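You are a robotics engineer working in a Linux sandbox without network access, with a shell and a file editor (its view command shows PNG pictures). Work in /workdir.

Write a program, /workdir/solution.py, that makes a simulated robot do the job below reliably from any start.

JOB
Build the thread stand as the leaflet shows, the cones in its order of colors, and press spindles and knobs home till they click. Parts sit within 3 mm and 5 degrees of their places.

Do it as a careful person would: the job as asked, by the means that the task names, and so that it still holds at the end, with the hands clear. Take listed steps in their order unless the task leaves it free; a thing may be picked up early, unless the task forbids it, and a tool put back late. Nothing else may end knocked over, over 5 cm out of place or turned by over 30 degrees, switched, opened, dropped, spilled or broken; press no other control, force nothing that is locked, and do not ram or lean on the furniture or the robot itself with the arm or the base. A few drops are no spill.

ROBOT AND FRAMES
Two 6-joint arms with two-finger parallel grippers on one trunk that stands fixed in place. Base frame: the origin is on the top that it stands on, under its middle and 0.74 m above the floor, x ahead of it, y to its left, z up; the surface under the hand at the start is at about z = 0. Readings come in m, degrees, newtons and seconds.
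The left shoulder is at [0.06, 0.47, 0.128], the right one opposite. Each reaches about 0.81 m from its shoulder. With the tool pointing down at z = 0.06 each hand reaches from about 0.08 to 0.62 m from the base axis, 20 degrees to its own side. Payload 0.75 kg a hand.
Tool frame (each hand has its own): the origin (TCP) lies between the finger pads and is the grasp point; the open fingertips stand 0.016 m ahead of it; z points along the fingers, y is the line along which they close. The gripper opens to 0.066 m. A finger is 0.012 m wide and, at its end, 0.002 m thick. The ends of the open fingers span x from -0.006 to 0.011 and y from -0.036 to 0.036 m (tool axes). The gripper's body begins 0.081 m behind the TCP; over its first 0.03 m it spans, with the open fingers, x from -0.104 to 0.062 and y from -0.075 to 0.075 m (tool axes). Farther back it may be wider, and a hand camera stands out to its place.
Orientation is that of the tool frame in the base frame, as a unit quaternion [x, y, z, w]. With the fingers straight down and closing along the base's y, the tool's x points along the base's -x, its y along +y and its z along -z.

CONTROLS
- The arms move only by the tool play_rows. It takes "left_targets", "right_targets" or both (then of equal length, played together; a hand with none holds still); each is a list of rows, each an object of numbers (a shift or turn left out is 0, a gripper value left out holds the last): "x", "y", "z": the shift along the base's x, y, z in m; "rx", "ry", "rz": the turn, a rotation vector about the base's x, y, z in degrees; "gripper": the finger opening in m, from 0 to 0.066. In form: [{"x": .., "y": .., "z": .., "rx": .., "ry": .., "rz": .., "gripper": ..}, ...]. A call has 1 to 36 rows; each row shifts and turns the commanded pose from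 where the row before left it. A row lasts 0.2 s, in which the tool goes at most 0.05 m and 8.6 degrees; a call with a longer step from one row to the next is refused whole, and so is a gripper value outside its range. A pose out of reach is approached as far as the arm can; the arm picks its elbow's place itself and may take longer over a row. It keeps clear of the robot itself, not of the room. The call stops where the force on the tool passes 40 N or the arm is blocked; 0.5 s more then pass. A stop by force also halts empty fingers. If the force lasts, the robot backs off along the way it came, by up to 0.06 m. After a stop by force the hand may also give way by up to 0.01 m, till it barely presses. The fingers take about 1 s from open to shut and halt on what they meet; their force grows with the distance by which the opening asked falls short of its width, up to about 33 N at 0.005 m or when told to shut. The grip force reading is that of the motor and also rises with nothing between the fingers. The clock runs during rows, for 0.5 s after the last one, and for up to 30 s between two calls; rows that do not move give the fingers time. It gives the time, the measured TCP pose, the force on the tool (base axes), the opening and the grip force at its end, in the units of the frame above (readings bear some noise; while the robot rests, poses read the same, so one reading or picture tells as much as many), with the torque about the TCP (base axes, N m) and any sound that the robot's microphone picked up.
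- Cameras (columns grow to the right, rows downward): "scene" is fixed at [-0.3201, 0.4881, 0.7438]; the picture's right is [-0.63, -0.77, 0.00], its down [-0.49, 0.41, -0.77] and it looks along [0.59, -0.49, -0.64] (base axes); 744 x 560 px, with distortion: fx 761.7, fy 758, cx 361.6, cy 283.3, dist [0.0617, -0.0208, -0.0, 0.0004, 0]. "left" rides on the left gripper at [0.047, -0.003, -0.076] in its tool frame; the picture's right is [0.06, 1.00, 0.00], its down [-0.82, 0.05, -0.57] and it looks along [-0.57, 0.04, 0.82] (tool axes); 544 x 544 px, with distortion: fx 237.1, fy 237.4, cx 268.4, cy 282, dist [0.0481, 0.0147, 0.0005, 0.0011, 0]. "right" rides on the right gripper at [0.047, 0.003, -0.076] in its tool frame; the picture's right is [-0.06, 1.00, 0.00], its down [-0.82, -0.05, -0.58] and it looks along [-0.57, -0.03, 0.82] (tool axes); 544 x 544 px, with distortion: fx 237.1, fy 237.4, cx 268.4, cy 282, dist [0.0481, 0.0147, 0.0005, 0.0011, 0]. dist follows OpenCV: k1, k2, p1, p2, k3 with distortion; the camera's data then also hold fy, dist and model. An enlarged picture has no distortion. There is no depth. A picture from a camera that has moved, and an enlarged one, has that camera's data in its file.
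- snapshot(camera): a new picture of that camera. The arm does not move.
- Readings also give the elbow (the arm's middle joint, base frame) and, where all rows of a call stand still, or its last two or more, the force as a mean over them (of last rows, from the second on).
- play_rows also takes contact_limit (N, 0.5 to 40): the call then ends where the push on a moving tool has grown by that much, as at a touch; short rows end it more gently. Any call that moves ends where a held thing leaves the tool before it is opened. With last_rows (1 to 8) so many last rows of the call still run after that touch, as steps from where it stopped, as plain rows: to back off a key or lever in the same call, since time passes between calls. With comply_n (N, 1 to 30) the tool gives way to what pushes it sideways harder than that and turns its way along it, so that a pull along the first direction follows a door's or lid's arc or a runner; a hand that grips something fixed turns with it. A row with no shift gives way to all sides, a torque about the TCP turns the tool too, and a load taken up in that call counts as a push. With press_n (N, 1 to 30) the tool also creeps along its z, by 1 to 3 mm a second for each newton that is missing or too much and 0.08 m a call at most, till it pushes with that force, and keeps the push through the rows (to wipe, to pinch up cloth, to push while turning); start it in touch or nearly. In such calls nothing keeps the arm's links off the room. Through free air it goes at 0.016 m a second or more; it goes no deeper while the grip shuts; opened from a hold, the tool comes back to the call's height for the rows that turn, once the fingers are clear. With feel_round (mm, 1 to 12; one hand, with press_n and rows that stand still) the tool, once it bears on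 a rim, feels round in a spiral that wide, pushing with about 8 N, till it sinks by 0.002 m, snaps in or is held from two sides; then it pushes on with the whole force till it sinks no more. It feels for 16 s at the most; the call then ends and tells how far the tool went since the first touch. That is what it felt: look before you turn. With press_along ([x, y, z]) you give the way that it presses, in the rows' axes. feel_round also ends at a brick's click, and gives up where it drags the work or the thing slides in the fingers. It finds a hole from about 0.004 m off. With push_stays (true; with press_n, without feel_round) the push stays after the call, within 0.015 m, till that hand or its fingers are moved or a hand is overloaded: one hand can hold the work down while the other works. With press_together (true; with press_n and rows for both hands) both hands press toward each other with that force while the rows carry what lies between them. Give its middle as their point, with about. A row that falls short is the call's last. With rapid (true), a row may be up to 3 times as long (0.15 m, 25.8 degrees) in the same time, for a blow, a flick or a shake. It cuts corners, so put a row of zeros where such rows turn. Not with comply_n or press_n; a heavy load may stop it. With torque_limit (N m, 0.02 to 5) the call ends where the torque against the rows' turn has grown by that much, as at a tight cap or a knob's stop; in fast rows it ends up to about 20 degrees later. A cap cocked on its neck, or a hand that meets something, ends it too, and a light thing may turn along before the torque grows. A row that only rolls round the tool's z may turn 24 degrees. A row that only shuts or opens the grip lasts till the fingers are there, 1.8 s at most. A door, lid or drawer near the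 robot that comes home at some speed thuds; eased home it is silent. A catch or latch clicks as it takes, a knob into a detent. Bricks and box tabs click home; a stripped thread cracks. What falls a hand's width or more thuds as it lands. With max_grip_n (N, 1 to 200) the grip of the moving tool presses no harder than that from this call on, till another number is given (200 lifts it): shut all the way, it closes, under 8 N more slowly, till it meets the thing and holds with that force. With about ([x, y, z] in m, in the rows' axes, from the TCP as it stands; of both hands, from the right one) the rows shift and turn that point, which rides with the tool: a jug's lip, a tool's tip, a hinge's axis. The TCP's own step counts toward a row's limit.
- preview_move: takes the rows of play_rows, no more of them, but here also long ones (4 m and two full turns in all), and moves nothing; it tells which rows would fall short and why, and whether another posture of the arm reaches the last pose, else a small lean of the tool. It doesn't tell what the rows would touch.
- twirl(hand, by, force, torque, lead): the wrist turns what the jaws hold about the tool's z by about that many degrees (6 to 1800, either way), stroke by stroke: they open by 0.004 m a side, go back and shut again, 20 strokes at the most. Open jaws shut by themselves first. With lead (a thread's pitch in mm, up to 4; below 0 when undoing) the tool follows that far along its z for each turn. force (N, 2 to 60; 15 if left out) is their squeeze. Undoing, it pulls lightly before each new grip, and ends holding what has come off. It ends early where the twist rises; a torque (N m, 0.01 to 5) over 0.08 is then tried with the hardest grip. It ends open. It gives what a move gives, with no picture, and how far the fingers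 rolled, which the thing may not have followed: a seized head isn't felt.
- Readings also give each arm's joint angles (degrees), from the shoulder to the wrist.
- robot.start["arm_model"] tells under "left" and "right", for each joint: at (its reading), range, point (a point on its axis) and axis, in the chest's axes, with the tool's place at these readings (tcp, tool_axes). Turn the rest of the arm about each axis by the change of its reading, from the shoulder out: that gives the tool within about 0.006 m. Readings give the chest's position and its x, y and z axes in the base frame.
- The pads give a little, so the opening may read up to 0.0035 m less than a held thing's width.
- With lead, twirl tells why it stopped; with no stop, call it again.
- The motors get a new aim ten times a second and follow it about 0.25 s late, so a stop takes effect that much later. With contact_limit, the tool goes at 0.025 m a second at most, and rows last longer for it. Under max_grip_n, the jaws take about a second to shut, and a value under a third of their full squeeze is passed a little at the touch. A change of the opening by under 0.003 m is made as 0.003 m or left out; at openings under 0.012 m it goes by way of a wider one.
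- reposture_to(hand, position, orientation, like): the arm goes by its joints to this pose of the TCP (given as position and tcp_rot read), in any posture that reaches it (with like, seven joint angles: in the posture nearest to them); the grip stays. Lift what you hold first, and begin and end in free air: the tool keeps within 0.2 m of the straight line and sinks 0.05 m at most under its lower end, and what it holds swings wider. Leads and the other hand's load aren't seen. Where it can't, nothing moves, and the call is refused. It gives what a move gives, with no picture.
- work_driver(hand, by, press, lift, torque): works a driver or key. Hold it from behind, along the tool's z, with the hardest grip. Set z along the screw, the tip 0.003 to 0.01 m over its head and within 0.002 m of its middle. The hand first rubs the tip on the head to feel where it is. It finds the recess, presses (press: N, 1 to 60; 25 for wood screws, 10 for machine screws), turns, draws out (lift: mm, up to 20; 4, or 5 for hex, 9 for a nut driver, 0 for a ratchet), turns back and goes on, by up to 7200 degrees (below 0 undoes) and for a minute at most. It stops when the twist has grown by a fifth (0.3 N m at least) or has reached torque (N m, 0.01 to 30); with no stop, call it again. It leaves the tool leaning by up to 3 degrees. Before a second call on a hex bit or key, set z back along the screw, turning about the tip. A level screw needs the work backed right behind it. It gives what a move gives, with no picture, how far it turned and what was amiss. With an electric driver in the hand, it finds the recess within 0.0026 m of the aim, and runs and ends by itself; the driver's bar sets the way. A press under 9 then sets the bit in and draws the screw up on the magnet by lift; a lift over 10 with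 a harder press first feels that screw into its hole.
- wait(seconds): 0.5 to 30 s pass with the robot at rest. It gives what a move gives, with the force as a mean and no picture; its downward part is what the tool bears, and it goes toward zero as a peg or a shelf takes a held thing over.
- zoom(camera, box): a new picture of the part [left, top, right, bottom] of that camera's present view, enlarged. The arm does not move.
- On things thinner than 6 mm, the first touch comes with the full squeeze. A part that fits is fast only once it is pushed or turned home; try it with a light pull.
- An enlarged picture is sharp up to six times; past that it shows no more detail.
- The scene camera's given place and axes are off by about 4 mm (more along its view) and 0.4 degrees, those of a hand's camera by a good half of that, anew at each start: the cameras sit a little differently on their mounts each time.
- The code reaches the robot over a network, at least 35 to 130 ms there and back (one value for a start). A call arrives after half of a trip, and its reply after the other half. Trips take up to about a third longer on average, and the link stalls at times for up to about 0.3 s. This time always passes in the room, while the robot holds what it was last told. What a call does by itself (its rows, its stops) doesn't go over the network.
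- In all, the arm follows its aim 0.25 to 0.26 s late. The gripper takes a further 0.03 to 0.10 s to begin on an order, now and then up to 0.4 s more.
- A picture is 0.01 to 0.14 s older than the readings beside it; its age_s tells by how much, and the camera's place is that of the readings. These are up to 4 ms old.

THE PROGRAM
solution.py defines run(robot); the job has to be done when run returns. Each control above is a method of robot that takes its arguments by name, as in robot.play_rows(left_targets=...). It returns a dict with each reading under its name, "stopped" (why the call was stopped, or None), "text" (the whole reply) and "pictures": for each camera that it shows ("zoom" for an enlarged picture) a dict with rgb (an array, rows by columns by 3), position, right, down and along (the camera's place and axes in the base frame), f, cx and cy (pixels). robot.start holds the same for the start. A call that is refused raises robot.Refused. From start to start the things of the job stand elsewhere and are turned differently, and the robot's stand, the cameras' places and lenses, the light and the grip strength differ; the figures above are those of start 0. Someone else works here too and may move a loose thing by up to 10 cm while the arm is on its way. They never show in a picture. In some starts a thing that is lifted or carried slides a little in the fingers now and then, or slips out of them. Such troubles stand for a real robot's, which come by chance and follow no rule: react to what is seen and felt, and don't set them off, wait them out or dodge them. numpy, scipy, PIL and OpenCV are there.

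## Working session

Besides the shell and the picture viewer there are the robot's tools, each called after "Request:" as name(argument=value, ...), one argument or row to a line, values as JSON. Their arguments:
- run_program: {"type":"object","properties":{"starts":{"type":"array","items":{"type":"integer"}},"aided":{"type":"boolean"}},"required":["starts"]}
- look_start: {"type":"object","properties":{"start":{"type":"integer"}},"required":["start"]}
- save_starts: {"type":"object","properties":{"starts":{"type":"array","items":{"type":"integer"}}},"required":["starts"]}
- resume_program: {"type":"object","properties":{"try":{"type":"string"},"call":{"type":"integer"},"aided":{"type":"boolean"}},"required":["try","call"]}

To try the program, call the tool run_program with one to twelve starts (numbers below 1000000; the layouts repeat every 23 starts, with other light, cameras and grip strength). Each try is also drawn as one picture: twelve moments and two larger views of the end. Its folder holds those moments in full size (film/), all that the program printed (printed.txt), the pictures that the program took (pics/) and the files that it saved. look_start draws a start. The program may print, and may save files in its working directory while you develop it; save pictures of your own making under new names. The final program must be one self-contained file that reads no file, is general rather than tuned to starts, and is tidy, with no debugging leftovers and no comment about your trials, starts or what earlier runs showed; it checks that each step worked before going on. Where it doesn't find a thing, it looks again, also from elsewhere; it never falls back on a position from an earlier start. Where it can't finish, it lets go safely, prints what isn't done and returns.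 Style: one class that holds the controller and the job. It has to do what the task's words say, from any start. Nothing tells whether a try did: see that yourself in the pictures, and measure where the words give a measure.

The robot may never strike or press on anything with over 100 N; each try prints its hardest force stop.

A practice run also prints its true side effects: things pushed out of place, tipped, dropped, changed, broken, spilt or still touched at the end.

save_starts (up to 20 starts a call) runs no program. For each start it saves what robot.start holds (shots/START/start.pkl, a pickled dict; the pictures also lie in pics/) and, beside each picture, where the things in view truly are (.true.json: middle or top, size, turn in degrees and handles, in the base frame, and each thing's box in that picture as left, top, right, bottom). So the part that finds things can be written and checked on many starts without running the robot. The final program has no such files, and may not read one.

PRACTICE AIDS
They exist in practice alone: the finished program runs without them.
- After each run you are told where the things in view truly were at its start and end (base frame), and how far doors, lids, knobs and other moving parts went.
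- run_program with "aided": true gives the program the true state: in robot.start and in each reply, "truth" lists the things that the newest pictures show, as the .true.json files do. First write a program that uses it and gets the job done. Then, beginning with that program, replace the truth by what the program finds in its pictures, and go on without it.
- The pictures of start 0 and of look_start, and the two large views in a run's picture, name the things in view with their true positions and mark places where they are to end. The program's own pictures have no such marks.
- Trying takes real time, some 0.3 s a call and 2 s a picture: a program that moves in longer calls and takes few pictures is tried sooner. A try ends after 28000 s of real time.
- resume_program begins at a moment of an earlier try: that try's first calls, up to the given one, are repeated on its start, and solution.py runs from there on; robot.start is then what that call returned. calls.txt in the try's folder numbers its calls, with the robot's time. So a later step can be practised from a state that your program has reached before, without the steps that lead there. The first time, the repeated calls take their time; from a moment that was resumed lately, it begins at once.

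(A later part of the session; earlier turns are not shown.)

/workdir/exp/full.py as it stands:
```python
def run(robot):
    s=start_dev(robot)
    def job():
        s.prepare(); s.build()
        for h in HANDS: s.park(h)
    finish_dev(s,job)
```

Request:
run_program(
  starts=[24,25,26,27,28,29],
)

```text
start 24: the program ran to its end; ended at 969 s after 625 calls; force stops 0; side effects: none; picture: runs/037_start24/film.png
truly, at the start (base frame, m): thread stand base middle [0.262, -0.024, 0.011], turned -87.0 degrees; felt pad middle [0.4, -0.06, 0.005], turned 110.0 degrees; embroidery cone middle [0.328, -0.312, 0.035], turned 16.0 degrees; felt pad middle [0.159, -0.339, 0.005], turned 75.0 degrees; embroidery cone middle [0.309, 0.249, 0.035], turned -86.0 degrees; felt pad middle [0.445, -0.171, 0.005], turned -73.0 degrees; embroidery cone middle [0.141, -0.249, 0.035], turned -74.0 degrees; felt pad middle [0.425, -0.431, 0.005], turned 124.0 degrees; embroidery cone middle [0.122, 0.136, 0.035], turned -126.0 degrees; thread guide bar middle [0.473, 0.059, 0.017], turned -86.0 degrees; guide post middle [0.227, 0.373, 0.091], turned -85.0 degrees; guide post middle [0.235, 0.283, 0.091], turned -85.0 degrees; spindle middle [0.183, 0.369, 0.053], turned -85.0 degrees; spindle middle [0.187, 0.324, 0.053], turned -85.0 degrees; spindle middle [0.191, 0.28, 0.053], turned -85.0 degrees; spindle middle [0.231, 0.328, 0.053], turned -85.0 degrees
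truly, at the end (base frame, m): thread stand base middle [0.262, -0.024, 0.011], turned -87.0 degrees; felt pad middle [0.263, 0.07, 0.026], turned 103.0 degrees; embroidery cone middle [0.264, 0.069, 0.066], turned 48.0 degrees; felt pad middle [0.272, -0.117, 0.026], turned 73.0 degrees; embroidery cone middle [0.267, 0.007, 0.066], turned -152.0 degrees; felt pad middle [0.267, 0.007, 0.026], turned 24.0 degrees; embroidery cone middle [0.27, -0.056, 0.066], turned -89.0 degrees; felt pad middle [0.27, -0.055, 0.026], turned -133.0 degrees; embroidery cone middle [0.273, -0.116, 0.066], turned -155.0 degrees; thread guide bar middle [0.268, -0.024, 0.161], turned -87.0 degrees; guide post middle [0.261, 0.124, 0.092], turned -123.0 degrees; guide post middle [0.275, -0.172, 0.092], turned -149.0 degrees; spindle middle [0.27, -0.055, 0.054], turned -147.0 degrees; spindle middle [0.266, 0.007, 0.054], turned -154.0 degrees; spindle middle [0.273, -0.117, 0.054], turned 160.0 degrees; spindle middle [0.263, 0.069, 0.054], turned -33.0 degrees
[239 400s] STOPPED stopped in row 1 (left hand): the held thing left the tool; the commanded pose is now the measured one
[273 450s] STOPPED stopped in row 1 (right hand): the held thing left the tool; the commanded pose is now the measured one
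[312 507s] STOPPED stopped in row 1 (right hand): the held thing left the tool; the commanded pose is now the measured one
[339 548s] STOPPED stopped in row 1 (right hand): the held thing left the tool; the commanded pose is now the measured one
finished calls 625 cpu 42

start 25: the program ran to its end; ended at 2149 s after 1165 calls; force stops 0; side effects: none; picture: runs/037_start25/film.png
truly, at the start (base frame, m): thread stand base middle [0.296, -0.018, 0.011], turned -89.0 degrees; felt pad middle [0.382, -0.292, 0.005], turned 57.0 degrees; embroidery cone middle [0.507, -0.227, 0.035], turned 78.0 degrees; felt pad middle [0.082, -0.218, 0.005], turned 67.0 degrees; embroidery cone middle [0.123, 0.105, 0.035], turned -98.0 degrees; felt pad middle [0.198, -0.353, 0.005], turned 115.0 degrees; embroidery cone middle [0.387, 0.191, 0.035], turned 109.0 degrees; felt pad middle [0.27, -0.433, 0.005], turned -153.0 degrees; embroidery cone middle [0.396, 0.303, 0.035], turned 81.0 degrees; thread guide bar middle [0.466, -0.022, 0.017], turned -92.0 degrees; guide post middle [0.319, 0.344, 0.091], turned -116.0 degrees; guide post middle [0.279, 0.263, 0.091], turned -116.0 degrees; spindle middle [0.279, 0.363, 0.053], turned -116.0 degrees; spindle middle [0.259, 0.323, 0.053], turned -116.0 degrees; spindle middle [0.239, 0.283, 0.053], turned -116.0 degrees; spindle middle [0.299, 0.303, 0.053], turned -116.0 degrees
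truly, at the end (base frame, m): thread stand base middle [0.296, -0.018, 0.011], turned -89.0 degrees; felt pad middle [0.303, -0.048, 0.026], turned 103.0 degrees; embroidery cone middle [0.507, -0.227, 0.035], turned 78.0 degrees; felt pad middle [0.301, 0.013, 0.026], turned -68.0 degrees; embroidery cone middle [0.123, 0.105, 0.035], turned -98.0 degrees; felt pad middle [0.3, 0.076, 0.026], turned -48.0 degrees; embroidery cone middle [0.328, 0.194, 0.018], turned 104.0 degrees; felt pad middle [0.304, -0.111, 0.026], turned -109.0 degrees; embroidery cone middle [0.304, -0.112, 0.066], turned 138.0 degrees; thread guide bar middle [0.466, -0.022, 0.017], turned -92.0 degrees; guide post middle [0.319, 0.343, 0.091], turned -116.0 degrees; guide post middle [0.279, 0.263, 0.091], turned -116.0 degrees; spindle middle [0.304, -0.111, 0.054], turned -125.0 degrees; spindle middle [0.303, -0.048, 0.054], turned -125.0 degrees; spindle middle [0.301, 0.014, 0.054], turned -170.0 degrees; spindle middle [0.3, 0.076, 0.054], turned 152.0 degrees
[242 398s] STOPPED stopped in row 1 (right hand): the held thing left the tool; the commanded pose is now the measured one
[246 402s] STOPPED stopped in row 1 (right hand): the held thing left the tool; the commanded pose is now the measured one
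[275 447s] STOPPED stopped in row 1 (right hand): the held thing left the tool; the commanded pose is now the measured one
[303 488s] STOPPED stopped in row 1 (right hand): the held thing left the tool; the commanded pose is now the measured one
[406 634s] STOPPED stopped in row 7 (left hand): the held thing left the tool; the commanded pose is now the measured one
[406 634s] TROUBLE the left hand did not get there (stopped in row 7 (left hand): the held thing left the tool; the commanded pose is now the measured
[481 781s] TROUBLE no cone can be taken
[557 933s] TROUBLE no cone can be taken
GAVE UP: could not put a cone in place calls 1165 cpu 64

start 26: the program ran to its end; ended at 1552 s after 771 calls; force stops 0; side effects: none; picture: runs/037_start26/film.png
truly, at the start (base frame, m): thread stand base middle [0.224, -0.05, 0.011], turned -90.0 degrees; felt pad middle [0.169, -0.354, 0.005], turned 22.0 degrees; embroidery cone middle [0.238, 0.196, 0.035], turned -63.0 degrees; felt pad middle [0.313, -0.292, 0.005], turned 52.0 degrees; embroidery cone middle [0.287, 0.268, 0.035], turned 165.0 degrees; felt pad middle [0.45, -0.412, 0.005], turned 57.0 degrees; embroidery cone middle [0.336, -0.103, 0.035], turned 165.0 degrees; felt pad middle [0.445, -0.325, 0.005], turned 121.0 degrees; embroidery cone middle [0.032, -0.091, 0.035], turned -20.0 degrees; thread guide bar middle [0.408, -0.001, 0.017], turned -97.0 degrees; guide post middle [0.127, 0.312, 0.091], turned -71.0 degrees; guide post middle [0.156, 0.227, 0.091], turned -71.0 degrees; spindle middle [0.085, 0.298, 0.053], turned -71.0 degrees; spindle middle [0.1, 0.255, 0.053], turned -71.0 degrees; spindle middle [0.114, 0.213, 0.053], turned -71.0 degrees; spindle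 middle [0.141, 0.269, 0.053], turned -71.0 degrees
truly, at the end (base frame, m): thread stand base middle [0.224, -0.05, 0.011], turned -90.0 degrees; felt pad middle [0.23, -0.143, 0.026], turned 41.0 degrees; embroidery cone middle [0.238, 0.196, 0.035], turned -63.0 degrees; felt pad middle [0.23, 0.043, 0.026], turned -51.0 degrees; embroidery cone middle [0.287, 0.268, 0.035], turned 165.0 degrees; felt pad middle [0.229, -0.019, 0.026], turned 122.0 degrees; embroidery cone middle [0.24, -0.046, 0.066], turned -180.0 degrees; felt pad middle [0.229, -0.081, 0.026], turned 159.0 degrees; embroidery cone middle [0.229, -0.142, 0.066], turned -39.0 degrees; thread guide bar middle [0.408, -0.001, 0.017], turned -97.0 degrees; guide post middle [0.127, 0.314, 0.091], turned -72.0 degrees; guide post middle [0.155, 0.228, 0.091], turned -72.0 degrees; spindle middle [0.23, -0.081, 0.054], turned -128.0 degrees; spindle middle [0.23, -0.019, 0.054], turned 120.0 degrees; spindle middle [0.23, -0.143, 0.054], turned 167.0 degrees; spindle middle [0.23, 0.043, 0.054], turned -91.0 degrees
[113 213s] TROUBLE the spindle 3 did not go in
[137 240s] TROUBLE the spindle 3 did not go in
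[241 391s] TROUBLE the spindle 1 did not go in
[321 500s] STOPPED stopped in row 1 (right hand): the held thing left the tool; the commanded pose is now the measured one
[348 540s] GONE pad 2 [ 448.14 -323.34   -0.11]
[352 546s] STOPPED stopped in row 1 (right hand): the held thing left the tool; the commanded pose is now the measured one
[382 592s] STOPPED stopped in row 1 (right hand): the held thing left the tool; the commanded pose is now the measured one
[431 651s] STOPPED stopped in row 1 (right hand): the held thing left the tool; the commanded pose is now the measured one
GAVE UP: could not put a cone in place calls 771 cpu 52

start 27: the program ran to its end; ended at 539 s after 353 calls; force stops 0; side effects: none; picture: runs/037_start27/film.png
truly, at the start (base frame, m): thread stand base middle [0.218, -0.045, 0.011], turned -91.0 degrees; felt pad middle [0.347, -0.198, 0.005], turned -61.0 degrees; embroidery cone middle [0.578, -0.285, 0.035], turned 26.0 degrees; felt pad middle [0.1, -0.337, 0.005], turned 117.0 degrees; embroidery cone middle [0.381, 0.09, 0.035], turned -100.0 degrees; felt pad middle [0.261, -0.271, 0.005], turned 56.0 degrees; embroidery cone middle [0.458, -0.337, 0.035], turned -175.0 degrees; felt pad middle [0.28, -0.359, 0.005], turned -99.0 degrees; embroidery cone middle [0.338, 0.19, 0.035], turned -140.0 degrees; thread guide bar middle [0.462, 0.023, 0.017], turned -97.0 degrees; guide post middle [0.25, 0.288, 0.091], turned -92.0 degrees; guide post middle [0.247, 0.198, 0.091], turned -92.0 degrees; spindle middle [0.206, 0.289, 0.053], turned -92.0 degrees; spindle middle [0.204, 0.244, 0.053], turned -92.0 degrees; spindle middle [0.203, 0.199, 0.053], turned -92.0 degrees; spindle middle [0.248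, 0.243, 0.053], turned -92.0 degrees
truly, at the end (base frame, m): thread stand base middle [0.218, -0.045, 0.011], turned -91.0 degrees; felt pad middle [0.347, -0.198, 0.005], turned -61.0 degrees; embroidery cone middle [0.578, -0.285, 0.035], turned 26.0 degrees; felt pad middle [0.1, -0.337, 0.005], turned 117.0 degrees; embroidery cone middle [0.381, 0.09, 0.035], turned -100.0 degrees; felt pad middle [0.261, -0.271, 0.005], turned 56.0 degrees; embroidery cone middle [0.458, -0.337, 0.035], turned -175.0 degrees; felt pad middle [0.28, -0.359, 0.005], turned -99.0 degrees; embroidery cone middle [0.338, 0.19, 0.035], turned -140.0 degrees; thread guide bar middle [0.462, 0.023, 0.017], turned -97.0 degrees; guide post middle [0.249, 0.287, 0.091], turned -92.0 degrees; guide post middle [0.246, 0.197, 0.091], turned -92.0 degrees; spindle middle [0.223, -0.138, 0.054], turned -124.0 degrees; spindle middle [0.223, -0.076, 0.054], turned -129.0 degrees; spindle middle [0.224, -0.014, 0.054], turned -165.0 degrees; spindle middle [0.235, 0.048, 0.027], turned -96.0 degrees

GAVE UP: could not press the spindle 3 home calls 353 cpu 25

start 28: the program ran to its end; ended at 1739 s after 901 calls; force stops 0; side effects: none; picture: runs/037_start28/film.png
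truly, at the start (base frame, m): thread stand base middle [0.131, 0.048, 0.011], turned 81.0 degrees; felt pad middle [0.476, -0.26, 0.005], turned 148.0 degrees; embroidery cone middle [0.331, -0.104, 0.035], turned -105.0 degrees; felt pad middle [0.457, -0.121, 0.005], turned 127.0 degrees; embroidery cone middle [0.357, 0.12, 0.035], turned 33.0 degrees; felt pad middle [0.33, -0.02, 0.005], turned 99.0 degrees; embroidery cone middle [0.313, 0.217, 0.035], turned -75.0 degrees; felt pad middle [0.29, -0.324, 0.005], turned 25.0 degrees; embroidery cone middle [0.305, -0.211, 0.035], turned -7.0 degrees; thread guide bar middle [0.475, 0.029, 0.017], turned -92.0 degrees; guide post middle [0.247, 0.394, 0.091], turned -68.0 degrees; guide post middle [0.281, 0.31, 0.091], turned -68.0 degrees; spindle middle [0.206, 0.377, 0.053], turned -68.0 degrees; spindle middle [0.223, 0.335, 0.053], turned -68.0 degrees; spindle middle [0.24, 0.294, 0.053], turned -68.0 degrees; spindle middle [0.264, 0.352, 0.053], turned -68.0 degrees
truly, at the end (base frame, m): thread stand base middle [0.131, 0.048, 0.011], turned 81.0 degrees; felt pad middle [0.119, 0.017, 0.026], turned 171.0 degrees; embroidery cone middle [0.112, -0.044, 0.066], turned -66.0 degrees; felt pad middle [0.111, -0.044, 0.026], turned 7.0 degrees; embroidery cone middle [0.119, 0.018, 0.066], turned 6.0 degrees; felt pad middle [0.139, 0.14, 0.026], turned 90.0 degrees; embroidery cone middle [0.129, 0.08, 0.066], turned -103.0 degrees; embroidery cone middle [0.139, 0.139, 0.066], turned 63.0 degrees; thread guide bar middle [0.509, 0.03, 0.005], turned -90.0 degrees; guide post middle [0.147, 0.195, 0.092], turned -120.0 degrees; guide post middle [0.102, -0.098, 0.092], turned -120.0 degrees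; spindle middle [0.111, -0.044, 0.054], turned -164.0 degrees; spindle middle [0.129, 0.079, 0.054], turned 7.0 degrees; spindle middle [0.12, 0.018, 0.054], turned -173.0 degrees; spindle middle [0.139, 0.14, 0.054], turned -102.0 degrees; post knob middle [0.392, -0.229, 0.01], turned -3.0 degrees
[272 447s] STOPPED stopped in row 3 (right hand): the held thing left the tool; the commanded pose is now the measured one
[294 482s] STOPPED stopped in row 1 (right hand): the held thing left the tool; the commanded pose is now the measured one
[337 542s] TROUBLE the pad 4 is not seen in the fingers
[344 565s] HEARD heard: thud
[354 582s] GONE bar [478.59  24.17   8.05]
[433 758s] STOPPED stopped in row 1 (right hand): the held thing left the tool; the commanded pose is now the measured one
[901 1739s] TROUBLE no bar can be taken
[901 1739s] TROUBLE no bar can be taken
GAVE UP: could not put a bar in place calls 901 cpu 196

start 29: the program ran to its end; ended at 1108 s after 707 calls; force stops 0; side effects: none; picture: runs/037_start29/film.png
truly, at the start (base frame, m): thread stand base middle [0.249, 0.077, 0.011], turned 101.0 degrees; felt pad middle [0.501, -0.204, 0.005], turned -115.0 degrees; embroidery cone middle [0.271, -0.345, 0.035], turned 35.0 degrees; felt pad middle [0.36, -0.181, 0.005], turned -172.0 degrees; embroidery cone middle [0.365, 0.324, 0.035], turned 143.0 degrees; felt pad middle [0.102, -0.211, 0.005], turned 19.0 degrees; embroidery cone middle [0.18, -0.229, 0.035], turned 100.0 degrees; felt pad middle [0.167, -0.352, 0.005], turned -96.0 degrees; embroidery cone middle [0.36, 0.184, 0.035], turned 2.0 degrees; thread guide bar middle [0.415, 0.05, 0.017], turned -90.0 degrees; guide post middle [0.113, 0.306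, 0.091], turned -89.0 degrees; guide post middle [0.115, 0.216, 0.091], turned -89.0 degrees; spindle middle [0.069, 0.305, 0.053], turned -89.0 degrees; spindle middle [0.07, 0.26, 0.053], turned -89.0 degrees; spindle middle [0.071, 0.215, 0.053], turned -89.0 degrees; spindle middle [0.114, 0.261, 0.053], turned -89.0 degrees
truly, at the end (base frame, m): thread stand base middle [0.249, 0.077, 0.011], turned 101.0 degrees; felt pad middle [0.249, 0.046, 0.026], turned 104.0 degrees; embroidery cone middle [0.261, -0.015, 0.066], turned 64.0 degrees; felt pad middle [0.225, 0.168, 0.026], turned -102.0 degrees; embroidery cone middle [0.248, 0.045, 0.066], turned 101.0 degrees; felt pad middle [0.236, 0.107, 0.026], turned 26.0 degrees; embroidery cone middle [0.237, 0.105, 0.066], turned 164.0 degrees; felt pad middle [0.261, -0.016, 0.026], turned -42.0 degrees; embroidery cone middle [0.224, 0.168, 0.066], turned -5.0 degrees; thread guide bar middle [0.243, 0.076, 0.161], turned -79.0 degrees; guide post middle [0.214, 0.221, 0.092], turned -72.0 degrees; guide post middle [0.271, -0.069, 0.092], turned -83.0 degrees; spindle middle [0.26, -0.015, 0.054], turned -150.0 degrees; spindle middle [0.249, 0.045, 0.054], turned 23.0 degrees; spindle middle [0.237, 0.106, 0.054], turned -156.0 degrees; spindle middle [0.225, 0.167, 0.054], turned -36.0 degrees
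[239 396s] STOPPED stopped in row 1 (right hand): the held thing left the tool; the commanded pose is now the measured one
[244 401s] STOPPED stopped in row 1 (right hand): the held thing left the tool; the commanded pose is now the measured one
[264 443s] STOPPED stopped in row 1 (left hand): the held thing left the tool; the commanded pose is now the measured one
[269 448s] STOPPED stopped in row 1 (left hand): the held thing left the tool; the commanded pose is now the measured one
[297 495s] STOPPED stopped in row 1 (right hand): the held thing left the tool; the commanded pose is now the measured one
[320 537s] STOPPED stopped in row 1 (left hand): the held thing left the tool; the commanded pose is now the measured one
[347 579s] STOPPED stopped in row 1 (right hand): the held thing left the tool; the commanded pose is now the measured one
[384 630s] STOPPED stopped in row 1 (right hand): the held thing left the tool; the commanded pose is now the measured one
finished calls 707 cpu 77
```

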